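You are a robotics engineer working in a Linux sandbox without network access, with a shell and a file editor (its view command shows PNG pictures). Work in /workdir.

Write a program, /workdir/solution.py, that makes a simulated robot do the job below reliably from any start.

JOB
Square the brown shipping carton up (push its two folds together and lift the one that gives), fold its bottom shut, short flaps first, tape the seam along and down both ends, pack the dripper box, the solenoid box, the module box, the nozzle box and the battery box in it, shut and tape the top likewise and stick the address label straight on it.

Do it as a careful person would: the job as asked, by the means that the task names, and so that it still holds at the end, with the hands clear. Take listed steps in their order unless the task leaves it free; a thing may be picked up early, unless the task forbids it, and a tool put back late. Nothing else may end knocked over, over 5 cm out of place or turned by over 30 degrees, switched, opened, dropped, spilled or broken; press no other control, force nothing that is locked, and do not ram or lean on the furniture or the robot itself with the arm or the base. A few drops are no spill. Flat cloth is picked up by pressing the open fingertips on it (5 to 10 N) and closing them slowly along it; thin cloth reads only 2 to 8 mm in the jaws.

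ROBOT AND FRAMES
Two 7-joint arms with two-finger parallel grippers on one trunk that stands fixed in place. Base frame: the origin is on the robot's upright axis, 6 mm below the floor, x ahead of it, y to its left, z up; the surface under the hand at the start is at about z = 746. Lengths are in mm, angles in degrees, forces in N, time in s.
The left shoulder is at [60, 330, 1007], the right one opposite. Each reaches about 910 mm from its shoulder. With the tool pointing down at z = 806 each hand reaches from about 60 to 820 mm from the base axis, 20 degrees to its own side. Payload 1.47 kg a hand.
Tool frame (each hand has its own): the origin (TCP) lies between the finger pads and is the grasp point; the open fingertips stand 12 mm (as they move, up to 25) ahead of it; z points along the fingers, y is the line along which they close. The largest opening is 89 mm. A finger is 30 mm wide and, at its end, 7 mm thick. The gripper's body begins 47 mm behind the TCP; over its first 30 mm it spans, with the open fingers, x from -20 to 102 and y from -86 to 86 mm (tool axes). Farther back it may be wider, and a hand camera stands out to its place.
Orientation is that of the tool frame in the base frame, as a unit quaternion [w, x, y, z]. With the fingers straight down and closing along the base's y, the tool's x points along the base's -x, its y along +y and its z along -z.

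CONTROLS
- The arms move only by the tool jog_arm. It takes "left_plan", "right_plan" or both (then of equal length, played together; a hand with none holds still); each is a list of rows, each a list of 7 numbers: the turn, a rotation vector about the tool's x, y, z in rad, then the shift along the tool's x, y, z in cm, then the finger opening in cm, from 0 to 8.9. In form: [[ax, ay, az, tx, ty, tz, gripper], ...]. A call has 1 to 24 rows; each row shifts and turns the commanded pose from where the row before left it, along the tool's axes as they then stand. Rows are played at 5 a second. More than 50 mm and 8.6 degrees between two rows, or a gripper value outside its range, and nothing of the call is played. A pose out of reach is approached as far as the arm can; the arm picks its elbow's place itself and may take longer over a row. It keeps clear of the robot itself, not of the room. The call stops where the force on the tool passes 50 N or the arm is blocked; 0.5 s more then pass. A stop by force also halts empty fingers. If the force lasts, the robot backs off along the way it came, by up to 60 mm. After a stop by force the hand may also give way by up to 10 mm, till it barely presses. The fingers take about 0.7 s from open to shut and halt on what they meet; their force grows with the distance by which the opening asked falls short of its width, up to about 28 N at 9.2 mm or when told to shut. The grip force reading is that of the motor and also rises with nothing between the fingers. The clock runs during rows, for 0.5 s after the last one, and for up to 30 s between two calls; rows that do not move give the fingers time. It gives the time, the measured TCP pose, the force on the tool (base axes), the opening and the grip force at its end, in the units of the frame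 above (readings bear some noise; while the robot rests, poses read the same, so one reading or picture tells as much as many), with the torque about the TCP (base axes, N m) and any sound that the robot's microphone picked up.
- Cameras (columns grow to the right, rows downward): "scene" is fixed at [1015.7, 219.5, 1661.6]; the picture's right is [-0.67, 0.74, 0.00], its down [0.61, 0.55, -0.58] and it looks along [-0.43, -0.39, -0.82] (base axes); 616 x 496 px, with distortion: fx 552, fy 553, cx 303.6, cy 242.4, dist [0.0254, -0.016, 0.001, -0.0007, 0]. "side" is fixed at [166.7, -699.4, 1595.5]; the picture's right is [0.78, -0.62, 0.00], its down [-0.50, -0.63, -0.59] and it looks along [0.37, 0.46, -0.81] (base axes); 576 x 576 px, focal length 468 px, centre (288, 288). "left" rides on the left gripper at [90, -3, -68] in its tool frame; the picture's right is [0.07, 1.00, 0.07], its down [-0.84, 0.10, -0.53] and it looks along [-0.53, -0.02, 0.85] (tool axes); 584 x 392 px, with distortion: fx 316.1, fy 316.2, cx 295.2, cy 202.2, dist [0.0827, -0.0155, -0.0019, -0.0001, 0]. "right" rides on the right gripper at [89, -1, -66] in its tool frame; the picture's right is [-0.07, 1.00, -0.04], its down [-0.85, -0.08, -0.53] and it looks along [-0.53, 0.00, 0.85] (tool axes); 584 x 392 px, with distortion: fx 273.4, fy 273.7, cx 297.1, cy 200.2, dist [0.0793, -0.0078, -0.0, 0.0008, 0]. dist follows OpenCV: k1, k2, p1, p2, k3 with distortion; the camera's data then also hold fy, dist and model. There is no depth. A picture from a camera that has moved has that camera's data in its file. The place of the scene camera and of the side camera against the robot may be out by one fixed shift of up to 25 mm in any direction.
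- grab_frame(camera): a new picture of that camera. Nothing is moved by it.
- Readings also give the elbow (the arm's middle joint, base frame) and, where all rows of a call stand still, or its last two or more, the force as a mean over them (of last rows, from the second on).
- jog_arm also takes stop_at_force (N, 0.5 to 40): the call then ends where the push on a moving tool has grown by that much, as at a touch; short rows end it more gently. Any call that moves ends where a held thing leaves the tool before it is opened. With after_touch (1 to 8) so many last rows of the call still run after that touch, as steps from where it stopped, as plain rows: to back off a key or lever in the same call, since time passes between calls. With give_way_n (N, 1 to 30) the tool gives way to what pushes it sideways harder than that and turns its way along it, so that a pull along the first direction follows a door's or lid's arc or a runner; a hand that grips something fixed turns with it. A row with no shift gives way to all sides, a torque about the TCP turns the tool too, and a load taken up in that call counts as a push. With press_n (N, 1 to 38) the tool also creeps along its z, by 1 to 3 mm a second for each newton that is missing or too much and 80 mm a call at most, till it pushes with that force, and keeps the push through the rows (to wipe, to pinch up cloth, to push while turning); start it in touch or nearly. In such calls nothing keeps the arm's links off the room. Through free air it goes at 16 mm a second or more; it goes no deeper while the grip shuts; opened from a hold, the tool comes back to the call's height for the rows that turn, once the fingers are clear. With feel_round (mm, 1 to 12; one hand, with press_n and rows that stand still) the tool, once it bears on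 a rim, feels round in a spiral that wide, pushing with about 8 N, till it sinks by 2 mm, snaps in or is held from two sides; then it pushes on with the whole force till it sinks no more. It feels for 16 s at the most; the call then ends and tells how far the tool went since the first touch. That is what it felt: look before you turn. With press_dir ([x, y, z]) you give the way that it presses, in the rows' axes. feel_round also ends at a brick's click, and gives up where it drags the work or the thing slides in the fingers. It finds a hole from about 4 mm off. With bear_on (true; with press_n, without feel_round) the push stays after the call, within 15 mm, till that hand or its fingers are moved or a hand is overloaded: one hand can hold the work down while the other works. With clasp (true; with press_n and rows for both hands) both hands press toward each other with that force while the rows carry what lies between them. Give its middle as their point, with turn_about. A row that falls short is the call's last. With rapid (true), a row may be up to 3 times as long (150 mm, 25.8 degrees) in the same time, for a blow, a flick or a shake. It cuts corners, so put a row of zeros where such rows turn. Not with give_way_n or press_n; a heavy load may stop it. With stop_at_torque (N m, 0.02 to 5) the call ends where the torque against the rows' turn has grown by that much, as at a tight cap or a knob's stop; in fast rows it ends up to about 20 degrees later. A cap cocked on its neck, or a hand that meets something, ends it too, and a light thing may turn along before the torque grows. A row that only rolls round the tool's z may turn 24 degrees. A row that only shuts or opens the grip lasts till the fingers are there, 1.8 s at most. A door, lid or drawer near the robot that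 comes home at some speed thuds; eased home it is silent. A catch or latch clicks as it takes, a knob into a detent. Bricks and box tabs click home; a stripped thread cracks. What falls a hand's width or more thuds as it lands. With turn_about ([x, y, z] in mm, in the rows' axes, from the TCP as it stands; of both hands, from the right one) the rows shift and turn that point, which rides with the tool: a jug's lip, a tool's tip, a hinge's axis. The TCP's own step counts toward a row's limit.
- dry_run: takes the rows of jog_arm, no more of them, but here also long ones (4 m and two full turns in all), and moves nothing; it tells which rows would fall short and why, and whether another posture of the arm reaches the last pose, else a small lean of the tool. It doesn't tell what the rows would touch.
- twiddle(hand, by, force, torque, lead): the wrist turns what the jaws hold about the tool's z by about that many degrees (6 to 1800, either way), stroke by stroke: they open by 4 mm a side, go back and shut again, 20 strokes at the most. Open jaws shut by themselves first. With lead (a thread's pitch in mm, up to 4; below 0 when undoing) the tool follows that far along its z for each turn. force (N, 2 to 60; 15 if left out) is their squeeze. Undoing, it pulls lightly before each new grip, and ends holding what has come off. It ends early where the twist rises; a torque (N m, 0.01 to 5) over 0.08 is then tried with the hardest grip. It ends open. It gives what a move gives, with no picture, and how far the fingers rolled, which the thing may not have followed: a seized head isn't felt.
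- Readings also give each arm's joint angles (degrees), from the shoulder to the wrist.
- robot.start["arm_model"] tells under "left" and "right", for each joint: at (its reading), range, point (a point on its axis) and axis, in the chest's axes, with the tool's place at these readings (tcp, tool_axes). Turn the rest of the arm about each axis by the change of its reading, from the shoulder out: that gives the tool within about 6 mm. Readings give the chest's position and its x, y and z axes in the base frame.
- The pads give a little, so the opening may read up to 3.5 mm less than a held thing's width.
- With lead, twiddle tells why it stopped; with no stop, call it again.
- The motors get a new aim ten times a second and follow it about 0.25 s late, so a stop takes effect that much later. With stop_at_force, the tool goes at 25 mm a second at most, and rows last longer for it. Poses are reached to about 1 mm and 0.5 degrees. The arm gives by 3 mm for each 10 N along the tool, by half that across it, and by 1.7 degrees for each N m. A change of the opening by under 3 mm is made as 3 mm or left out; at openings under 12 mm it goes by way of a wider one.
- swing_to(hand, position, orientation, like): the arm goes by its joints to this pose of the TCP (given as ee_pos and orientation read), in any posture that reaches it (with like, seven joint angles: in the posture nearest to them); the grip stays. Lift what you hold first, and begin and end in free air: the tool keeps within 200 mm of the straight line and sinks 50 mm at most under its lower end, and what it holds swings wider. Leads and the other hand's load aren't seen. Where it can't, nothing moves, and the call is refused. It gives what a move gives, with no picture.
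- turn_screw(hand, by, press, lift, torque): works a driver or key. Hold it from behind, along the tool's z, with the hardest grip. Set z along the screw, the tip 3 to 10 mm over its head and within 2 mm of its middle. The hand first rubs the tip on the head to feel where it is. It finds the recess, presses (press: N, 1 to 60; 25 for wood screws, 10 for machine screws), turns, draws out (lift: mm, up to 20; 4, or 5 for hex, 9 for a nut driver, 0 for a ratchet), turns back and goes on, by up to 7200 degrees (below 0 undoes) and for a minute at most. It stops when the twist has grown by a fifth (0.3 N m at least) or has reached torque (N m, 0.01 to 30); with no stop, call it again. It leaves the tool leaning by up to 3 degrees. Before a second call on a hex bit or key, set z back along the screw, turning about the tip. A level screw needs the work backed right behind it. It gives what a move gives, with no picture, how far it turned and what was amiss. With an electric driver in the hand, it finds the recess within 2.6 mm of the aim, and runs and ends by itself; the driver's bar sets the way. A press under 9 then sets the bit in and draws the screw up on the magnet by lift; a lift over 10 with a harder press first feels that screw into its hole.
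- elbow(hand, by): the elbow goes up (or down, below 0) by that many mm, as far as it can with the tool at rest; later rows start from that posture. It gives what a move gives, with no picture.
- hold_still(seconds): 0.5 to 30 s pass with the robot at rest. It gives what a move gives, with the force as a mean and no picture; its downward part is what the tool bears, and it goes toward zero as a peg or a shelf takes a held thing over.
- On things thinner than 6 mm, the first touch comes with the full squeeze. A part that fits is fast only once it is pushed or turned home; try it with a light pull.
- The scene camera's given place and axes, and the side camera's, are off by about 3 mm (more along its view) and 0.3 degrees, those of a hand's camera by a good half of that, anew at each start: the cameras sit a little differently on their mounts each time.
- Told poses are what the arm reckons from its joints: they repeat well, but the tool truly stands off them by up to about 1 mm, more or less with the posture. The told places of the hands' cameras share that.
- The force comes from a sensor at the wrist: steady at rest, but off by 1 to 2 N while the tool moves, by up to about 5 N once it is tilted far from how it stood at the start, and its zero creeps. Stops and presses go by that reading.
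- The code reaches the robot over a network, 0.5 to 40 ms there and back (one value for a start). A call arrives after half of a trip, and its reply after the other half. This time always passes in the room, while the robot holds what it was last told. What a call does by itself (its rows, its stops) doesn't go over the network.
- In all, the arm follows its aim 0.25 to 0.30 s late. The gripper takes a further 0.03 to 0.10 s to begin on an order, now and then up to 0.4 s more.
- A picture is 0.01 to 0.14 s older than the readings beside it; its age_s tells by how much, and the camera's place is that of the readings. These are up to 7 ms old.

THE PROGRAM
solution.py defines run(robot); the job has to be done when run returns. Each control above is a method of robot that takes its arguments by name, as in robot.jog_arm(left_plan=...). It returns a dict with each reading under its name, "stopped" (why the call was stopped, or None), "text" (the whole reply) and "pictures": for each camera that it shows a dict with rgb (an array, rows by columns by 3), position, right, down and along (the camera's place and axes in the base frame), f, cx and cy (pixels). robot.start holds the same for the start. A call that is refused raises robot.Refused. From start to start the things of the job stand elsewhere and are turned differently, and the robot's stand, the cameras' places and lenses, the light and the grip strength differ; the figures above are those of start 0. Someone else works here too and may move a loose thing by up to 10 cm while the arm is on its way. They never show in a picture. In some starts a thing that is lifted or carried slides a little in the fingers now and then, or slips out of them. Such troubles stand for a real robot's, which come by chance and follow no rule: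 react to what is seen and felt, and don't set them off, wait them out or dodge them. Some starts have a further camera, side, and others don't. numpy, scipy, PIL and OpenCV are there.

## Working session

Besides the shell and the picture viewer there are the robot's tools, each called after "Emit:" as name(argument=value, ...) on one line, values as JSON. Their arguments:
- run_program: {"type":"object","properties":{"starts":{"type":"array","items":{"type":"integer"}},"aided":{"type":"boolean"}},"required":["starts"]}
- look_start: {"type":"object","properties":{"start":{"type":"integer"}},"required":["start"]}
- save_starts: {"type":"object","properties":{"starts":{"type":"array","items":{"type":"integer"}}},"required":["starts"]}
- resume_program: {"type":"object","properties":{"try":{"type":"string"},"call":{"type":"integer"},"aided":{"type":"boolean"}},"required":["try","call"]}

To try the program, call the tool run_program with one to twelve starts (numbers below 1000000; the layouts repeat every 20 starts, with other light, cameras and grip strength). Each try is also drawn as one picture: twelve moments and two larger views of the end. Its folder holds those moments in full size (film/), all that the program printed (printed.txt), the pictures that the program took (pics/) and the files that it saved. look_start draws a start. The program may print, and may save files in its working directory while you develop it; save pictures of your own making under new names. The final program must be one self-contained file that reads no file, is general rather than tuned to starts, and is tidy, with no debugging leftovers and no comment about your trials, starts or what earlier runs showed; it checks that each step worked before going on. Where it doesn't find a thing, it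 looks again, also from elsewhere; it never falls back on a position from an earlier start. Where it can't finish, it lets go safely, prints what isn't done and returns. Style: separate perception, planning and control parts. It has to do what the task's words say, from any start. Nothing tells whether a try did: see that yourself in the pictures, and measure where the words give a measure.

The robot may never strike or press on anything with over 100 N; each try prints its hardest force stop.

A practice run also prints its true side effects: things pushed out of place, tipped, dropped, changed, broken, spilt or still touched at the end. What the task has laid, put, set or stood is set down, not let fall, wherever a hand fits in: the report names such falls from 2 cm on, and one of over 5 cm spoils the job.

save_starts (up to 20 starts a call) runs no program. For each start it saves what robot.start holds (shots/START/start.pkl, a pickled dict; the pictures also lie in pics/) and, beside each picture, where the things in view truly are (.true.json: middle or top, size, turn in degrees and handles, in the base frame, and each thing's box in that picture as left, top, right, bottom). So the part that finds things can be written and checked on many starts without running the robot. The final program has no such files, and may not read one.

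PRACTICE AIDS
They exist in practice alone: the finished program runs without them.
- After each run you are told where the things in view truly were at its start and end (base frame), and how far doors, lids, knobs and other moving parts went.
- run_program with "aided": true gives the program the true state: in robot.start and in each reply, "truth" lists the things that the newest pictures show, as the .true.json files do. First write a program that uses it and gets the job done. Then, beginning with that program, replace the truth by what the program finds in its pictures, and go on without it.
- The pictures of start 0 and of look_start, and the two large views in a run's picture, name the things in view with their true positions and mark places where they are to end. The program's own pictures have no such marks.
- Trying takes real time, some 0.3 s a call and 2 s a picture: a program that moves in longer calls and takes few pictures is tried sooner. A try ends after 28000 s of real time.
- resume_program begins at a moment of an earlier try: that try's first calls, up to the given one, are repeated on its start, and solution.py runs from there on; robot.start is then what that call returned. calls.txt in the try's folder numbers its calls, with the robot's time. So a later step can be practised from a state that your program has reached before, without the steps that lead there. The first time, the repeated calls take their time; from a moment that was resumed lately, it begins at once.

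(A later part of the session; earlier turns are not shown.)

Emit:
run_program(starts=[0,1,2,3,4,5,6,7,8,9], aided=true)

```text
start 0: the program ran to its end; ended at 7 s after 6 calls; force stops 0; side effects: none; picture: runs/030_start0/film.png
truly, at the start (base frame, mm): brown shipping carton middle [554.0, -223.0, 748.0], turned -100.0 degrees; dripper box middle [459.0, -5.0, 765.0], turned 74.0 degrees; brown shipping carton inside top [515.0, -216.0, 840.0], turned -100.0 degrees; solenoid box middle [717.0, 179.0, 767.0], turned -53.0 degrees; module box middle [593.0, 73.0, 762.0], turned 146.0 degrees; nozzle box middle [610.0, -58.0, 760.0], turned 171.0 degrees; battery box middle [484.0, 100.0, 757.0], turned 109.0 degrees; address label middle [750.0, -39.0, 821.0], turned -84.0 degrees; brown shipping carton left bottom flap middle [471.0, -188.0, 755.0], turned to 0.0 degrees (shut 90.0, open 0.0); brown shipping carton front bottom flap middle [464.0, -207.0, 748.0], turned to 0.0 degrees (shut 90.0, open 0.0); brown shipping carton left wall middle [557.0, -203.0, 755.0], turned to 2.0 degrees (shut 90.0, open 0.0); brown shipping carton back bottom flap middle [433.0, -384.0, 758.0], turned to 0.0 degrees (shut 90.0, open 0.0); brown shipping carton back wall middle [523.0, -400.0, 758.0], turned to 178.0 degrees (shut 90.0, open 0.0); brown shipping carton right bottom flap middle [434.0, -405.0, 751.0], turned to -0.0 degrees (shut 90.0, open 0.0); brown shipping carton left top flap middle [644.0, -218.0, 755.0], turned to 0.0 degrees (shut 90.0, open 0.0); brown shipping carton front top flap middle [644.0, -238.0, 748.0], turned to 0.0 degrees (shut 90.0, open 0.0)
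truly, at the end (base frame, mm): brown shipping carton middle [554.0, -223.0, 748.0], turned -100.0 degrees; dripper box middle [459.0, -5.0, 765.0], turned 74.0 degrees; brown shipping carton inside top [515.0, -216.0, 840.0], turned -100.0 degrees; solenoid box middle [717.0, 179.0, 767.0], turned -53.0 degrees; module box middle [593.0, 73.0, 762.0], turned 146.0 degrees; nozzle box middle [610.0, -58.0, 760.0], turned 171.0 degrees; battery box middle [484.0, 100.0, 757.0], turned 109.0 degrees; address label middle [750.0, -39.0, 821.0], turned -84.0 degrees; red tape gun middle [435.0, -679.0, 775.0], turned -10.0 degrees; brown shipping carton back wall middle [523.0, -400.0, 758.0], turned to 178.0 degrees (shut 90.0, open 0.0); brown shipping carton right bottom flap middle [434.0, -405.0, 751.0], turned to -0.0 degrees (shut 90.0, open 0.0); brown shipping carton back bottom flap middle [433.0, -384.0, 758.0], turned to 0.0 degrees (shut 90.0, open 0.0); brown shipping carton back top flap middle [613.0, -415.0, 758.0], turned to 0.0 degrees (shut 90.0, open 0.0)
truly, parts that move: brown shipping carton left bottom flap turns from 90 (shut) to 0 (open) degrees: 0 at the start, 0 to 0 on the way, 0 at the end; brown shipping carton front bottom flap turns from 90 (shut) to 0 (open) degrees: 0 at the start, 0 to 0 on the way, 0 at the end; brown shipping carton left wall turns from 90 (shut) to 0 (open) degrees: 2 at the start, 2 to 2 on the way, 2 at the end; brown shipping carton back bottom flap turns from 90 (shut) to 0 (open) degrees: 0 at the start, 0 to 0 on the way, 0 at the end; brown shipping carton back wall turns from 90 (shut) to 0 (open) degrees: 178 at the start, 178 to 178 on the way, 178 at the end; brown shipping carton right bottom flap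 turns from 90 (shut) to 0 (open) degrees: -0 at the start, -0 to -0 on the way, -0 at the end; brown shipping carton left top flap turns from 90 (shut) to 0 (open) degrees: 0 at the start, 0 to 0 on the way, 0 at the end; brown shipping carton front top flap turns from 90 (shut) to 0 (open) degrees: 0 at the start, 0 to 0 on the way, 0 at the end
Edge(yaw=np.float64(77.0), distance=np.float64(520.0)) 6.6
#6 end, real 7s cpu 1s

start 1: the program ran to its end; ended at 6 s after 6 calls; force stops 0; side effects: none; picture: runs/030_start1/film.png
truly, at the start (base frame, mm): brown shipping carton middle [401.0, -197.0, 737.0], turned -103.0 degrees; dripper box middle [300.0, -6.0, 754.0], turned 99.0 degrees; brown shipping carton inside top [363.0, -188.0, 829.0], turned -103.0 degrees; solenoid box middle [373.0, -3.0, 756.0], turned 80.0 degrees; module box middle [399.0, 205.0, 751.0], turned 153.0 degrees; nozzle box middle [310.0, 227.0, 749.0], turned -1.0 degrees; battery box middle [580.0, -64.0, 746.0], turned 138.0 degrees; address label middle [575.0, 93.0, 810.0], turned -90.0 degrees; brown shipping carton left top flap middle [491.0, -197.0, 744.0], turned to 0.0 degrees (shut 90.0, open 0.0); brown shipping carton front top flap middle [490.0, -217.0, 737.0], turned to 0.0 degrees (shut 90.0, open 0.0); brown shipping carton left wall middle [406.0, -177.0, 744.0], turned to 2.0 degrees (shut 90.0, open 0.0); brown shipping carton back top flap middle [450.0, -392.0, 747.0], turned to 0.0 degrees (shut 90.0, open 0.0); label feeder middle [601.0, 94.0, 773.0], turned -90.0 degrees; brown shipping carton back wall middle [361.0, -372.0, 747.0], turned to 178.0 degrees (shut 90.0, open 0.0); brown shipping carton left bottom flap middle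 [320.0, -157.0, 744.0], turned to 0.0 degrees (shut 90.0, open 0.0); brown shipping carton front bottom flap middle [312.0, -176.0, 737.0], turned to 0.0 degrees (shut 90.0, open 0.0)
truly, at the end (base frame, mm): brown shipping carton middle [401.0, -197.0, 737.0], turned -103.0 degrees; dripper box middle [300.0, -6.0, 754.0], turned 99.0 degrees; brown shipping carton inside top [363.0, -188.0, 829.0], turned -103.0 degrees; solenoid box middle [373.0, -3.0, 756.0], turned 80.0 degrees; module box middle [399.0, 205.0, 751.0], turned 153.0 degrees; nozzle box middle [310.0, 227.0, 749.0], turned -1.0 degrees; battery box middle [580.0, -64.0, 746.0], turned 138.0 degrees; address label middle [575.0, 93.0, 810.0], turned -90.0 degrees; red tape gun middle [454.0, -586.0, 764.0], turned -35.0 degrees; label feeder middle [601.0, 94.0, 773.0], turned -90.0 degrees; brown shipping carton back top flap middle [450.0, -392.0, 747.0], turned to 0.0 degrees (shut 90.0, open 0.0); brown shipping carton back wall middle [361.0, -372.0, 747.0], turned to 178.0 degrees (shut 90.0, open 0.0)
truly, parts that move: brown shipping carton left top flap turns from 90 (shut) to 0 (open) degrees: 0 at the start, 0 to 0 on the way, 0 at the end; brown shipping carton front top flap turns from 90 (shut) to 0 (open) degrees: 0 at the start, 0 to 0 on the way, 0 at the end; brown shipping carton left wall turns from 90 (shut) to 0 (open) degrees: 2 at the start, 2 to 2 on the way, 2 at the end; brown shipping carton back top flap turns from 90 (shut) to 0 (open) degrees: 0 at the start, 0 to 0 on the way, 0 at the end; brown shipping carton back wall turns from 90 (shut) to 0 (open) degrees: 178 at the start, 178 to 178 on the way, 178 at the end; brown shipping carton left bottom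 flap turns from 90 (shut) to 0 (open) degrees: 0 at the start, 0 to 0 on the way, 0 at the end; brown shipping carton front bottom flap turns from 90 (shut) to 0 (open) degrees: 0 at the start, 0 to 0 on the way, 0 at the end
Edge(yaw=np.float64(90.0), distance=np.float64(444.0)) 5.8
#6 end, real 6s cpu 1s

start 2: the program ran to its end; ended at 7 s after 6 calls; force stops 0; side effects: none; picture: runs/030_start2/film.png
truly, at the start (base frame, mm): brown shipping carton middle [443.0, -189.0, 732.0], turned -88.0 degrees; dripper box middle [364.0, 100.0, 750.0], turned -92.0 degrees; brown shipping carton inside top [403.0, -190.0, 824.0], turned -88.0 degrees; solenoid box middle [390.0, 282.0, 752.0], turned 84.0 degrees; module box middle [434.0, 75.0, 747.0], turned 68.0 degrees; nozzle box middle [558.0, 97.0, 745.0], turned -40.0 degrees; battery box middle [467.0, 176.0, 741.0], turned 158.0 degrees; address label middle [687.0, 145.0, 806.0], turned -102.0 degrees; brown shipping carton left bottom flap middle [354.0, -172.0, 739.0], turned to 0.0 degrees (shut 90.0, open 0.0); brown shipping carton left wall middle [442.0, -169.0, 739.0], turned to 2.0 degrees (shut 90.0, open 0.0); brown shipping carton front bottom flap middle [351.0, -193.0, 732.0], turned to 0.0 degrees (shut 90.0, open 0.0); label feeder middle [712.0, 140.0, 768.0], turned -102.0 degrees; brown shipping carton left top flap middle [529.0, -165.0, 739.0], turned to 0.0 degrees (shut 90.0, open 0.0); brown shipping carton front top flap middle [534.0, -185.0, 732.0], turned to 0.0 degrees (shut 90.0, open 0.0); brown shipping carton back bottom flap middle [359.0, -372.0, 742.0], turned to 0.0 degrees (shut 90.0, open 0.0); brown shipping carton back wall middle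 [450.0, -369.0, 742.0], turned to 178.0 degrees (shut 90.0, open 0.0)
truly, at the end (base frame, mm): brown shipping carton middle [443.0, -189.0, 732.0], turned -88.0 degrees; dripper box middle [364.0, 100.0, 750.0], turned -92.0 degrees; brown shipping carton inside top [403.0, -190.0, 824.0], turned -88.0 degrees; solenoid box middle [390.0, 282.0, 752.0], turned 84.0 degrees; module box middle [434.0, 75.0, 747.0], turned 68.0 degrees; nozzle box middle [558.0, 97.0, 745.0], turned -40.0 degrees; battery box middle [467.0, 176.0, 741.0], turned 158.0 degrees; address label middle [687.0, 145.0, 806.0], turned -102.0 degrees; red tape gun middle [585.0, -556.0, 759.0], turned 23.0 degrees; brown shipping carton right wall middle [451.0, -389.0, 735.0], turned to 2.0 degrees (shut 90.0, open 0.0); label feeder middle [712.0, 140.0, 768.0], turned -102.0 degrees; brown shipping carton back wall middle [450.0, -369.0, 742.0], turned to 178.0 degrees (shut 90.0, open 0.0); brown shipping carton right bottom flap middle [363.0, -392.0, 735.0], turned to -0.0 degrees (shut 90.0, open 0.0); brown shipping carton right top flap middle [538.0, -385.0, 735.0], turned to -0.0 degrees (shut 90.0, open 0.0); brown shipping carton back bottom flap middle [359.0, -372.0, 742.0], turned to 0.0 degrees (shut 90.0, open 0.0); brown shipping carton back top flap middle [541.0, -365.0, 742.0], turned to 0.0 degrees (shut 90.0, open 0.0)
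truly, parts that move: brown shipping carton left bottom flap turns from 90 (shut) to 0 (open) degrees: 0 at the start, 0 to 0 on the way, 0 at the end; brown shipping carton left wall turns from 90 (shut) to 0 (open) degrees: 2 at the start, 2 to 2 on the way, 2 at the end; brown shipping carton front bottom flap turns from 90 (shut) to 0 (open) degrees: 0 at the start, 0 to 0 on the way, 0 at the end; brown shipping carton left top flap turns from 90 (shut) to 0 (open) degrees: 0 at the start, 0 to 0 on the way, 0 at the end; brown shipping carton front top flap turns from 90 (shut) to 0 (open) degrees: 0 at the start, 0 to 0 on the way, 0 at the end; brown shipping carton back bottom flap turns from 90 (shut) to 0 (open) degrees: 0 at the start, 0 to 0 on the way, 0 at the end; brown shipping carton back wall turns from 90 (shut) to 0 (open) degrees: 178 at the start, 178 to 178 on the way, 178 at the end; brown shipping carton back top flap turns from 90 (shut) to 0 (open) degrees: 0 at the start, 0 to 0 on the way, 0 at the end
Edge(yaw=np.float64(92.0), distance=np.float64(460.0)) 7.4
#6 end, real 7s cpu 1s

start 3: the program ran to its end; ended at 7 s after 7 calls; force stops 0; side effects: none; picture: runs/030_start3/film.png
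truly, at the start (base frame, mm): brown shipping carton middle [497.0, -46.0, 741.0], turned -62.0 degrees; dripper box middle [673.0, 161.0, 761.0], turned 104.0 degrees; brown shipping carton inside top [462.0, -64.0, 833.0], turned -62.0 degrees; solenoid box middle [487.0, 274.0, 763.0], turned -43.0 degrees; module box middle [341.0, 185.0, 758.0], turned 37.0 degrees; nozzle box middle [314.0, 289.0, 755.0], turned -80.0 degrees; battery box middle [490.0, 144.0, 751.0], turned -137.0 degrees; address label middle [620.0, 275.0, 814.0], turned -79.0 degrees; label feeder middle [645.0, 280.0, 777.0], turned -79.0 degrees; brown shipping carton left bottom flap middle [410.0, -69.0, 748.0], turned to 0.0 degrees (shut 90.0, open 0.0); brown shipping carton front bottom flap middle [416.0, -88.0, 741.0], turned to 0.0 degrees (shut 90.0, open 0.0); brown shipping carton left wall middle [488.0, -28.0, 748.0], turned to 2.0 degrees (shut 90.0, open 0.0); brown shipping carton left top flap middle [565.0, 12.0, 748.0], turned to 0.0 degrees (shut 90.0, open 0.0); brown shipping carton back bottom flap middle [499.0, -248.0, 751.0], turned to 0.0 degrees (shut 90.0, open 0.0); brown shipping carton back wall middle [580.0, -206.0, 751.0], turned to 178.0 degrees (shut 90.0, open 0.0); brown shipping carton front top flap middle [578.0, -4.0, 741.0], turned to 0.0 degrees (shut 90.0, open 0.0)
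truly, at the end (base frame, mm): brown shipping carton middle [497.0, -46.0, 741.0], turned -62.0 degrees; dripper box middle [673.0, 161.0, 761.0], turned 104.0 degrees; brown shipping carton inside top [462.0, -64.0, 833.0], turned -62.0 degrees; solenoid box middle [487.0, 274.0, 763.0], turned -43.0 degrees; module box middle [341.0, 185.0, 758.0], turned 37.0 degrees; nozzle box middle [314.0, 289.0, 755.0], turned -80.0 degrees; battery box middle [490.0, 144.0, 751.0], turned -137.0 degrees; address label middle [620.0, 275.0, 814.0], turned -79.0 degrees; label feeder middle [645.0, 280.0, 777.0], turned -79.0 degrees; brown shipping carton left top flap middle [565.0, 12.0, 748.0], turned to 0.0 degrees (shut 90.0, open 0.0); red tape gun middle [629.0, -429.0, 768.0], turned 71.0 degrees; brown shipping carton front top flap middle [578.0, -4.0, 741.0], turned to 0.0 degrees (shut 90.0, open 0.0); brown shipping carton left wall middle [488.0, -28.0, 748.0], turned to 2.0 degrees (shut 90.0, open 0.0)
truly, parts that move: brown shipping carton left bottom flap turns from 90 (shut) to 0 (open) degrees: 0 at the start, 0 to 0 on the way, 0 at the end; brown shipping carton front bottom flap turns from 90 (shut) to 0 (open) degrees: 0 at the start, 0 to 0 on the way, 0 at the end; brown shipping carton left wall turns from 90 (shut) to 0 (open) degrees: 2 at the start, 2 to 2 on the way, 2 at the end; brown shipping carton left top flap turns from 90 (shut) to 0 (open) degrees: 0 at the start, 0 to 0 on the way, 0 at the end; brown shipping carton back bottom flap turns from 90 (shut) to 0 (open) degrees: 0 at the start, 0 to 0 on the way, 0 at the end; brown shipping carton back wall turns from 90 (shut) to 0 (open) degrees: 178 at the start, 178 to 178 on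 the way, 178 at the end; brown shipping carton front top flap turns from 90 (shut) to 0 (open) degrees: 0 at the start, 0 to 0 on the way, 0 at the end; brown shipping carton right bottom flap turns from 90 (shut) to 0 (open) degrees: -0 at the start, -0 to -0 on the way, -0 at the end
Edge(yaw=np.float64(101.0), distance=np.float64(504.0)) 7.0
#7 end, real 7s cpu 1s

start 4: the program ran to its end; ended at 8 s after 6 calls; force stops 0; side effects: none; picture: runs/030_start4/film.png
truly, at the start (base frame, mm): brown shipping carton middle [393.0, -196.0, 751.0], turned -4.0 degrees; dripper box middle [602.0, 221.0, 769.0], turned 125.0 degrees; brown shipping carton inside top [391.0, -236.0, 842.0], turned -4.0 degrees; solenoid box middle [644.0, 5.0, 772.0], turned 178.0 degrees; module box middle [509.0, 88.0, 766.0], turned -159.0 degrees; nozzle box middle [390.0, 129.0, 764.0], turned -88.0 degrees; battery box middle [464.0, 260.0, 760.0], turned 143.0 degrees; address label middle [725.0, 95.0, 824.0], turned -93.0 degrees; brown shipping carton back wall middle [573.0, -208.0, 761.0], turned to 178.0 degrees (shut 90.0, open 0.0); brown shipping carton back bottom flap middle [567.0, -299.0, 761.0], turned to 0.0 degrees (shut 90.0, open 0.0); brown shipping carton right wall middle [593.0, -209.0, 754.0], turned to 2.0 degrees (shut 90.0, open 0.0); brown shipping carton right bottom flap middle [587.0, -296.0, 754.0], turned to -0.0 degrees (shut 90.0, open 0.0); brown shipping carton front bottom flap middle [388.0, -287.0, 751.0], turned to 0.0 degrees (shut 90.0, open 0.0); brown shipping carton left wall middle [373.0, -195.0, 758.0], turned to 2.0 degrees (shut 90.0, open 0.0); brown shipping carton left bottom flap middle [368.0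, -282.0, 758.0], turned to 0.0 degrees (shut 90.0, open 0.0); brown shipping carton back top flap middle [579.0, -117.0, 761.0], turned to 0.0 degrees (shut 90.0, open 0.0)
truly, at the end (base frame, mm): brown shipping carton middle [393.0, -196.0, 751.0], turned -4.0 degrees; dripper box middle [602.0, 221.0, 769.0], turned 125.0 degrees; brown shipping carton inside top [391.0, -236.0, 842.0], turned -4.0 degrees; solenoid box middle [644.0, 5.0, 772.0], turned 178.0 degrees; module box middle [509.0, 88.0, 766.0], turned -159.0 degrees; nozzle box middle [390.0, 129.0, 764.0], turned -88.0 degrees; battery box middle [464.0, 260.0, 760.0], turned 143.0 degrees; address label middle [725.0, 95.0, 824.0], turned -93.0 degrees; red tape gun middle [439.0, -554.0, 778.0], turned -27.0 degrees; leaflet middle [765.0, -389.0, 882.0], turned -95.0 degrees; brown shipping carton left top flap middle [379.0, -108.0, 758.0], turned to 0.0 degrees (shut 90.0, open 0.0); brown shipping carton front top flap middle [399.0, -105.0, 751.0], turned to 0.0 degrees (shut 90.0, open 0.0); label feeder middle [751.0, 94.0, 786.0], turned -93.0 degrees; brown shipping carton back bottom flap middle [567.0, -299.0, 761.0], turned to 0.0 degrees (shut 90.0, open 0.0); brown shipping carton back top flap middle [579.0, -117.0, 761.0], turned to 0.0 degrees (shut 90.0, open 0.0)
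truly, parts that move: brown shipping carton back wall turns from 90 (shut) to 0 (open) degrees: 178 at the start, 178 to 178 on the way, 178 at the end; brown shipping carton back bottom flap turns from 90 (shut) to 0 (open) degrees: 0 at the start, 0 to 0 on the way, 0 at the end; brown shipping carton right wall turns from 90 (shut) to 0 (open) degrees: 2 at the start, 2 to 2 on the way, 2 at the end; brown shipping carton right bottom flap turns from 90 (shut) to 0 (open) degrees: -0 at the start, -0 to -0 on the way, -0 at the end; brown shipping carton front bottom flap turns from 90 (shut) to 0 (open) degrees: 0 at the start, 0 to 0 on the way, 0 at the end; brown shipping carton left wall turns from 90 (shut) to 0 (open) degrees: 2 at the start, 2 to 2 on the way, 2 at the end; brown shipping carton left bottom flap turns from 90 (shut) to 0 (open) degrees: 0 at the start, 0 to 0 on the way, 0 at the end; brown shipping carton back top flap turns from 90 (shut) to 0 (open) degrees: 0 at the start, 0 to 0 on the way, 0 at the end
Edge(yaw=np.float64(80.0), distance=np.float64(588.0)) 8.0
#6 end, real 8s cpu 1s

start 5: the program ran to its end; ended at 9 s after 7 calls; force stops 0; side effects: none; picture: runs/030_start5/film.png
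truly, at the start (base frame, mm): brown shipping carton middle [517.0, -98.0, 732.0], turned -99.0 degrees; dripper box middle [347.0, 263.0, 750.0], turned 35.0 degrees; brown shipping carton inside top [478.0, -92.0, 824.0], turned -99.0 degrees; solenoid box middle [455.0, 98.0, 752.0], turned -31.0 degrees; module box middle [568.0, 205.0, 747.0], turned 33.0 degrees; nozzle box middle [321.0, 79.0, 745.0], turned -41.0 degrees; battery box middle [331.0, -18.0, 741.0], turned -171.0 degrees; address label middle [648.0, 110.0, 806.0], turned -90.0 degrees; brown shipping carton back bottom flap middle [399.0, -262.0, 742.0], turned to 0.0 degrees (shut 90.0, open 0.0); brown shipping carton right bottom flap middle [400.0, -282.0, 735.0], turned to -0.0 degrees (shut 90.0, open 0.0); brown shipping carton back wall middle [490.0, -276.0, 742.0], turned to 178.0 degrees (shut 90.0, open 0.0); brown shipping carton right wall middle [486.0, -296.0, 735.0], turned to 2.0 degrees (shut 90.0, open 0.0); brown shipping carton front bottom flap middle [427.0, -84.0, 732.0], turned to 0.0 degrees (shut 90.0, open 0.0); brown shipping carton left bottom flap middle [433.0, -65.0, 739.0], turned to 0.0 degrees (shut 90.0, open 0.0); brown shipping carton left wall middle [520.0, -78.0, 739.0], turned to 2.0 degrees (shut 90.0, open 0.0); brown shipping carton back top flap middle [580.0, -290.0, 742.0], turned to 0.0 degrees (shut 90.0, open 0.0)
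truly, at the end (base frame, mm): brown shipping carton middle [517.0, -98.0, 732.0], turned -99.0 degrees; dripper box middle [347.0, 263.0, 750.0], turned 35.0 degrees; brown shipping carton inside top [478.0, -92.0, 824.0], turned -99.0 degrees; solenoid box middle [455.0, 98.0, 752.0], turned -31.0 degrees; module box middle [568.0, 205.0, 747.0], turned 33.0 degrees; nozzle box middle [321.0, 79.0, 745.0], turned -41.0 degrees; battery box middle [331.0, -18.0, 741.0], turned -171.0 degrees; address label middle [648.0, 110.0, 806.0], turned -90.0 degrees; red tape gun middle [459.0, -509.0, 759.0], turned -7.0 degrees; label feeder middle [674.0, 110.0, 768.0], turned -90.0 degrees
truly, parts that move: brown shipping carton back bottom flap turns from 90 (shut) to 0 (open) degrees: 0 at the start, 0 to 0 on the way, 0 at the end; brown shipping carton right bottom flap turns from 90 (shut) to 0 (open) degrees: -0 at the start, -0 to -0 on the way, -0 at the end; brown shipping carton back wall turns from 90 (shut) to 0 (open) degrees: 178 at the start, 178 to 178 on the way, 178 at the end; brown shipping carton right wall turns from 90 (shut) to 0 (open) degrees: 2 at the start, 2 to 2 on the way, 2 at the end; brown shipping carton front bottom flap turns from 90 (shut) to 0 (open) degrees: 0 at the start, 0 to 0 on the way, 0 at the end; brown shipping carton left bottom flap turns from 90 (shut) to 0 (open) degrees: 0 at the start, 0 to 0 on the way, 0 at the end; brown shipping carton left wall turns from 90 (shut) to 0 (open) degrees: 2 at the start, 2 to 2 on the way, 2 at the end; brown shipping carton back top flap turns from 90 (shut) to 0 (open) degrees: 0 at the start, 0 to 0 on the way, 0 at the end
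Edge(yaw=np.float64(91.0), distance=np.float64(512.0)) 8.7
#7 end, real 8s cpu 1s

start 6: the program ran to its end; ended at 7 s after 6 calls; force stops 0; side effects: none; picture: runs/030_start6/film.png
truly, at the start (base frame, mm): brown shipping carton middle [529.0, -159.0, 743.0], turned -104.0 degrees; dripper box middle [491.0, 277.0, 761.0], turned 178.0 degrees; brown shipping carton inside top [490.0, -150.0, 835.0], turned -104.0 degrees; solenoid box middle [490.0, 43.0, 763.0], turned -84.0 degrees; module box middle [422.0, 151.0, 758.0], turned -18.0 degrees; nozzle box middle [810.0, 47.0, 756.0], turned 137.0 degrees; battery box middle [389.0, -8.0, 752.0], turned 170.0 degrees; address label middle [589.0, 67.0, 817.0], turned -92.0 degrees; brown shipping carton back bottom flap middle [397.0, -312.0, 754.0], turned to 0.0 degrees (shut 90.0, open 0.0); brown shipping carton right bottom flap middle [396.0, -333.0, 746.0], turned to -0.0 degrees (shut 90.0, open 0.0); brown shipping carton front bottom flap middle [440.0, -137.0, 743.0], turned to 0.0 degrees (shut 90.0, open 0.0); brown shipping carton left bottom flap middle [448.0, -119.0, 750.0], turned to 0.0 degrees (shut 90.0, open 0.0); brown shipping carton back wall middle [486.0, -334.0, 754.0], turned to 178.0 degrees (shut 90.0, open 0.0); brown shipping carton right wall middle [481.0, -354.0, 746.0], turned to 2.0 degrees (shut 90.0, open 0.0); label feeder middle [615.0, 66.0, 779.0], turned -92.0 degrees; brown shipping carton left wall middle [533.0, -139.0, 750.0], turned to 2.0 degrees (shut 90.0, open 0.0)
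truly, at the end (base frame, mm): brown shipping carton middle [529.0, -159.0, 743.0], turned -104.0 degrees; dripper box middle [491.0, 277.0, 761.0], turned 178.0 degrees; brown shipping carton inside top [490.0, -150.0, 835.0], turned -104.0 degrees; solenoid box middle [490.0, 43.0, 763.0], turned -84.0 degrees; module box middle [422.0, 151.0, 758.0], turned -18.0 degrees; nozzle box middle [810.0, 47.0, 756.0], turned 137.0 degrees; battery box middle [389.0, -8.0, 752.0], turned 170.0 degrees; address label middle [589.0, 67.0, 817.0], turned -92.0 degrees; red tape gun middle [545.0, -610.0, 771.0], turned -73.0 degrees; label feeder middle [615.0, 66.0, 779.0], turned -92.0 degrees; brown shipping carton right wall middle [481.0, -354.0, 746.0], turned to 2.0 degrees (shut 90.0, open 0.0); brown shipping carton right top flap middle [566.0, -374.0, 746.0], turned to -0.0 degrees (shut 90.0, open 0.0); brown shipping carton back wall middle [486.0, -334.0, 754.0], turned to 178.0 degrees (shut 90.0, open 0.0); brown shipping carton back top flap middle [575.0, -355.0, 754.0], turned to 0.0 degrees (shut 90.0, open 0.0); brown shipping carton right bottom flap middle [396.0, -333.0, 746.0], turned to -0.0 degrees (shut 90.0, open 0.0); brown shipping carton back bottom flap middle [397.0, -312.0, 754.0], turned to 0.0 degrees (shut 90.0, open 0.0)
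truly, parts that move: brown shipping carton back bottom flap turns from 90 (shut) to 0 (open) degrees: 0 at the start, 0 to 0 on the way, 0 at the end; brown shipping carton right bottom flap turns from 90 (shut) to 0 (open) degrees: -0 at the start, -0 to -0 on the way, -0 at the end; brown shipping carton front bottom flap turns from 90 (shut) to 0 (open) degrees: 0 at the start, 0 to 0 on the way, 0 at the end; brown shipping carton left bottom flap turns from 90 (shut) to 0 (open) degrees: 0 at the start, 0 to 0 on the way, 0 at the end; brown shipping carton back wall turns from 90 (shut) to 0 (open) degrees: 178 at the start, 178 to 178 on the way, 178 at the end; brown shipping carton right wall turns from 90 (shut) to 0 (open) degrees: 2 at the start, 2 to 2 on the way, 2 at the end; brown shipping carton left wall turns from 90 (shut) to 0 (open) degrees: 2 at the start, 2 to 2 on the way, 2 at the end; brown shipping carton left top flap turns from 90 (shut) to 0 (open) degrees: 0 at the start, 0 to 0 on the way, 0 at the end
Edge(yaw=np.float64(88.0), distance=np.float64(484.0)) 7.4
#6 end, real 7s cpu 1s

start 7: the program ran to its end; ended at 8 s after 7 calls; force stops 0; side effects: none; picture: runs/030_start7/film.png
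truly, at the start (base frame, mm): brown shipping carton middle [466.0, -143.0, 745.0], turned -72.0 degrees; dripper box middle [451.0, 141.0, 764.0], turned 158.0 degrees; brown shipping carton inside top [428.0, -155.0, 837.0], turned -72.0 degrees; solenoid box middle [470.0, 227.0, 766.0], turned -23.0 degrees; module box middle [502.0, 29.0, 761.0], turned 80.0 degrees; nozzle box middle [688.0, -47.0, 759.0], turned -139.0 degrees; battery box middle [618.0, 331.0, 755.0], turned -124.0 degrees; address label middle [601.0, 105.0, 818.0], turned -109.0 degrees; label feeder middle [626.0, 97.0, 781.0], turned -109.0 degrees; brown shipping carton left bottom flap middle [376.0, -150.0, 752.0], turned to 0.0 degrees (shut 90.0, open 0.0); brown shipping carton left wall middle [460.0, -124.0, 752.0], turned to 2.0 degrees (shut 90.0, open 0.0); brown shipping carton front bottom flap middle [379.0, -171.0, 745.0], turned to 0.0 degrees (shut 90.0, open 0.0); brown shipping carton left top flap middle [543.0, -98.0, 752.0], turned to 0.0 degrees (shut 90.0, open 0.0); brown shipping carton back bottom flap middle [433.0, -342.0, 755.0], turned to 0.0 degrees (shut 90.0, open 0.0); brown shipping carton front top flap middle [553.0, -116.0, 745.0], turned to 0.0 degrees (shut 90.0, open 0.0); brown shipping carton back wall middle [520.0, -315.0, 755.0], turned to 178.0 degrees (shut 90.0, open 0.0)
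truly, at the end (base frame, mm): brown shipping carton middle [466.0, -143.0, 745.0], turned -72.0 degrees; dripper box middle [451.0, 141.0, 764.0], turned 158.0 degrees; brown shipping carton inside top [428.0, -155.0, 837.0], turned -72.0 degrees; solenoid box middle [470.0, 227.0, 766.0], turned -23.0 degrees; module box middle [502.0, 29.0, 761.0], turned 80.0 degrees; nozzle box middle [688.0, -47.0, 759.0], turned -139.0 degrees; battery box middle [618.0, 331.0, 755.0], turned -124.0 degrees; address label middle [601.0, 105.0, 818.0], turned -109.0 degrees; red tape gun middle [559.0, -486.0, 772.0], turned 18.0 degrees; label feeder middle [626.0, 97.0, 781.0], turned -109.0 degrees; brown shipping carton right bottom flap middle [443.0, -360.0, 748.0], turned to -0.0 degrees (shut 90.0, open 0.0); brown shipping carton back bottom flap middle [433.0, -342.0, 755.0], turned to 0.0 degrees (shut 90.0, open 0.0); brown shipping carton right wall middle [526.0, -334.0, 748.0], turned to 2.0 degrees (shut 90.0, open 0.0); brown shipping carton back wall middle [520.0, -315.0, 755.0], turned to 178.0 degrees (shut 90.0, open 0.0)
truly, parts that move: brown shipping carton left bottom flap turns from 90 (shut) to 0 (open) degrees: 0 at the start, 0 to 0 on the way, 0 at the end; brown shipping carton left wall turns from 90 (shut) to 0 (open) degrees: 2 at the start, 2 to 2 on the way, 2 at the end; brown shipping carton front bottom flap turns from 90 (shut) to 0 (open) degrees: 0 at the start, 0 to 0 on the way, 0 at the end; brown shipping carton left top flap turns from 90 (shut) to 0 (open) degrees: 0 at the start, 0 to 0 on the way, 0 at the end; brown shipping carton back bottom flap turns from 90 (shut) to 0 (open) degrees: 0 at the start, 0 to 0 on the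 way, 0 at the end; brown shipping carton front top flap turns from 90 (shut) to 0 (open) degrees: 0 at the start, 0 to 0 on the way, 0 at the end; brown shipping carton back wall turns from 90 (shut) to 0 (open) degrees: 178 at the start, 178 to 178 on the way, 178 at the end; brown shipping carton back top flap turns from 90 (shut) to 0 (open) degrees: 0 at the start, 0 to 0 on the way, 0 at the end
Edge(yaw=np.float64(87.0), distance=np.float64(544.0)) 8.4
#7 end, real 8s cpu 1s

start 8: the program ran to its end; ended at 6 s after 6 calls; force stops 0; side effects: none; picture: runs/030_start8/film.png
truly, at the start (base frame, mm): brown shipping carton middle [402.0, -223.0, 744.0], turned -90.0 degrees; dripper box middle [397.0, -36.0, 762.0], turned -75.0 degrees; brown shipping carton inside top [362.0, -223.0, 836.0], turned -90.0 degrees; solenoid box middle [263.0, 177.0, 764.0], turned -81.0 degrees; module box middle [379.0, 106.0, 759.0], turned 105.0 degrees; nozzle box middle [462.0, 29.0, 757.0], turned 81.0 degrees; battery box middle [359.0, 256.0, 753.0], turned -169.0 degrees; address label middle [620.0, 95.0, 818.0], turned -100.0 degrees; brown shipping carton left wall middle [402.0, -203.0, 751.0], turned to 2.0 degrees (shut 90.0, open 0.0); brown shipping carton left top flap middle [489.0, -203.0, 751.0], turned to 0.0 degrees (shut 90.0, open 0.0); brown shipping carton front top flap middle [493.0, -223.0, 744.0], turned to 0.0 degrees (shut 90.0, open 0.0); label feeder middle [646.0, 91.0, 780.0], turned -100.0 degrees; brown shipping carton back wall middle [401.0, -403.0, 754.0], turned to 178.0 degrees (shut 90.0, open 0.0); brown shipping carton back top flap middle [492.0, -403.0, 754.0], turned to 0.0 degrees (shut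 90.0, open 0.0); brown shipping carton left bottom flap middle [314.0, -202.0, 751.0], turned to 0.0 degrees (shut 90.0, open 0.0); brown shipping carton front bottom flap middle [310.0, -223.0, 744.0], turned to 0.0 degrees (shut 90.0, open 0.0)
truly, at the end (base frame, mm): brown shipping carton middle [402.0, -223.0, 744.0], turned -90.0 degrees; dripper box middle [397.0, -36.0, 762.0], turned -75.0 degrees; brown shipping carton inside top [362.0, -223.0, 836.0], turned -90.0 degrees; solenoid box middle [263.0, 177.0, 764.0], turned -81.0 degrees; module box middle [379.0, 106.0, 759.0], turned 105.0 degrees; nozzle box middle [462.0, 29.0, 757.0], turned 81.0 degrees; battery box middle [359.0, 256.0, 753.0], turned -169.0 degrees; address label middle [620.0, 95.0, 818.0], turned -100.0 degrees; red tape gun middle [472.0, -618.0, 771.0], turned 22.0 degrees; brown shipping carton back top flap middle [492.0, -403.0, 754.0], turned to 0.0 degrees (shut 90.0, open 0.0); label feeder middle [646.0, 91.0, 780.0], turned -100.0 degrees; brown shipping carton back wall middle [401.0, -403.0, 754.0], turned to 178.0 degrees (shut 90.0, open 0.0); brown shipping carton back bottom flap middle [310.0, -402.0, 754.0], turned to 0.0 degrees (shut 90.0, open 0.0)
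truly, parts that move: brown shipping carton left wall turns from 90 (shut) to 0 (open) degrees: 2 at the start, 2 to 2 on the way, 2 at the end; brown shipping carton left top flap turns from 90 (shut) to 0 (open) degrees: 0 at the start, 0 to 0 on the way, 0 at the end; brown shipping carton front top flap turns from 90 (shut) to 0 (open) degrees: 0 at the start, 0 to 0 on the way, 0 at the end; brown shipping carton back wall turns from 90 (shut) to 0 (open) degrees: 178 at the start, 178 to 178 on the way, 178 at the end; brown shipping carton back top flap turns from 90 (shut) to 0 (open) degrees: 0 at the start, 0 to 0 on the way, 0 at the end; brown shipping carton left bottom flap turns from 90 (shut) to 0 (open) degrees: 0 at the start, 0 to 0 on the way, 0 at the end; brown shipping carton front bottom flap turns from 90 (shut) to 0 (open) degrees: 0 at the start, 0 to 0 on the way, 0 at the end; brown shipping carton back bottom flap turns from 90 (shut) to 0 (open) degrees: 0 at the start, 0 to 0 on the way, 0 at the end
Edge(yaw=np.float64(87.0), distance=np.float64(492.0)) 6.3
#6 end, real 7s cpu 1s

start 9: the program ran to its end; ended at 7 s after 6 calls; force stops 0; side effects: none; picture: runs/030_start9/film.png
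truly, at the start (base frame, mm): brown shipping carton middle [452.0, -217.0, 739.0], turned -102.0 degrees; dripper box middle [412.0, 201.0, 759.0], turned 101.0 degrees; brown shipping carton inside top [413.0, -209.0, 831.0], turned -102.0 degrees; solenoid box middle [573.0, 178.0, 761.0], turned -36.0 degrees; module box middle [389.0, 84.0, 755.0], turned -73.0 degrees; nozzle box middle [364.0, -49.0, 753.0], turned -88.0 degrees; battery box middle [557.0, 83.0, 749.0], turned 38.0 degrees; address label middle [654.0, 23.0, 813.0], turned -94.0 degrees; brown shipping carton left top flap middle [541.0, -216.0, 746.0], turned to 0.0 degrees (shut 90.0, open 0.0); brown shipping carton front top flap middle [541.0, -236.0, 739.0], turned to 0.0 degrees (shut 90.0, open 0.0); brown shipping carton left wall middle [456.0, -197.0, 746.0], turned to 2.0 degrees (shut 90.0, open 0.0); brown shipping carton back top flap middle [504.0, -412.0, 750.0], turned to 0.0 degrees (shut 90.0, open 0.0); brown shipping carton back wall middle [414.0, -393.0, 750.0], turned to 178.0 degrees (shut 90.0, open 0.0); brown shipping carton right top flap middle [496.0, -431.0, 742.0], turned to -0.0 degrees (shut 90.0, open 0.0); brown shipping carton right wall middle [410.0, -413.0, 742.0], turned to 2.0 degrees (shut 90.0, open 0.0); brown shipping carton left bottom flap middle [370.0, -179.0, 746.0], turned to 0.0 degrees (shut 90.0, open 0.0)
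truly, at the end (base frame, mm): brown shipping carton middle [452.0, -217.0, 739.0], turned -102.0 degrees; dripper box middle [412.0, 201.0, 759.0], turned 101.0 degrees; brown shipping carton inside top [413.0, -209.0, 831.0], turned -102.0 degrees; solenoid box middle [573.0, 178.0, 761.0], turned -36.0 degrees; module box middle [389.0, 84.0, 755.0], turned -73.0 degrees; nozzle box middle [364.0, -49.0, 753.0], turned -88.0 degrees; battery box middle [557.0, 83.0, 749.0], turned 38.0 degrees; address label middle [654.0, 23.0, 813.0], turned -94.0 degrees; red tape gun middle [471.0, -638.0, 767.0], turned -31.0 degrees; brown shipping carton right top flap middle [496.0, -431.0, 742.0], turned to -0.0 degrees (shut 90.0, open 0.0); brown shipping carton back top flap middle [504.0, -412.0, 750.0], turned to 0.0 degrees (shut 90.0, open 0.0); brown shipping carton right wall middle [410.0, -413.0, 742.0], turned to 2.0 degrees (shut 90.0, open 0.0); brown shipping carton back wall middle [414.0, -393.0, 750.0], turned to 178.0 degrees (shut 90.0, open 0.0); label feeder middle [680.0, 21.0, 775.0], turned -94.0 degrees; brown shipping carton right bottom flap middle [325.0, -395.0, 742.0], turned to -0.0 degrees (shut 90.0, open 0.0); brown shipping carton back bottom flap middle [325.0, -374.0, 750.0], turned to 0.0 degrees (shut 90.0, open 0.0)
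truly, parts that move: brown shipping carton left top flap turns from 90 (shut) to 0 (open) degrees: 0 at the start, 0 to 0 on the way, 0 at the end; brown shipping carton front top flap turns from 90 (shut) to 0 (open) degrees: 0 at the start, 0 to 0 on the way, 0 at the end; brown shipping carton left wall turns from 90 (shut) to 0 (open) degrees: 2 at the start, 2 to 2 on the way, 2 at the end; brown shipping carton back top flap turns from 90 (shut) to 0 (open) degrees: 0 at the start, 0 to 0 on the way, 0 at the end; brown shipping carton back wall turns from 90 (shut) to 0 (open) degrees: 178 at the start, 178 to 178 on the way, 178 at the end; brown shipping carton right top flap turns from 90 (shut) to 0 (open) degrees: -0 at the start, -0 to -0 on the way, -0 at the end; brown shipping carton right wall turns from 90 (shut) to 0 (open) degrees: 2 at the start, 2 to 2 on the way, 2 at the end; brown shipping carton left bottom flap turns from 90 (shut) to 0 (open) degrees: 0 at the start, 0 to 0 on the way, 0 at the end
Edge(yaw=np.float64(86.0), distance=np.float64(424.0)) 6.5
#6 end, real 6s cpu 1s
```

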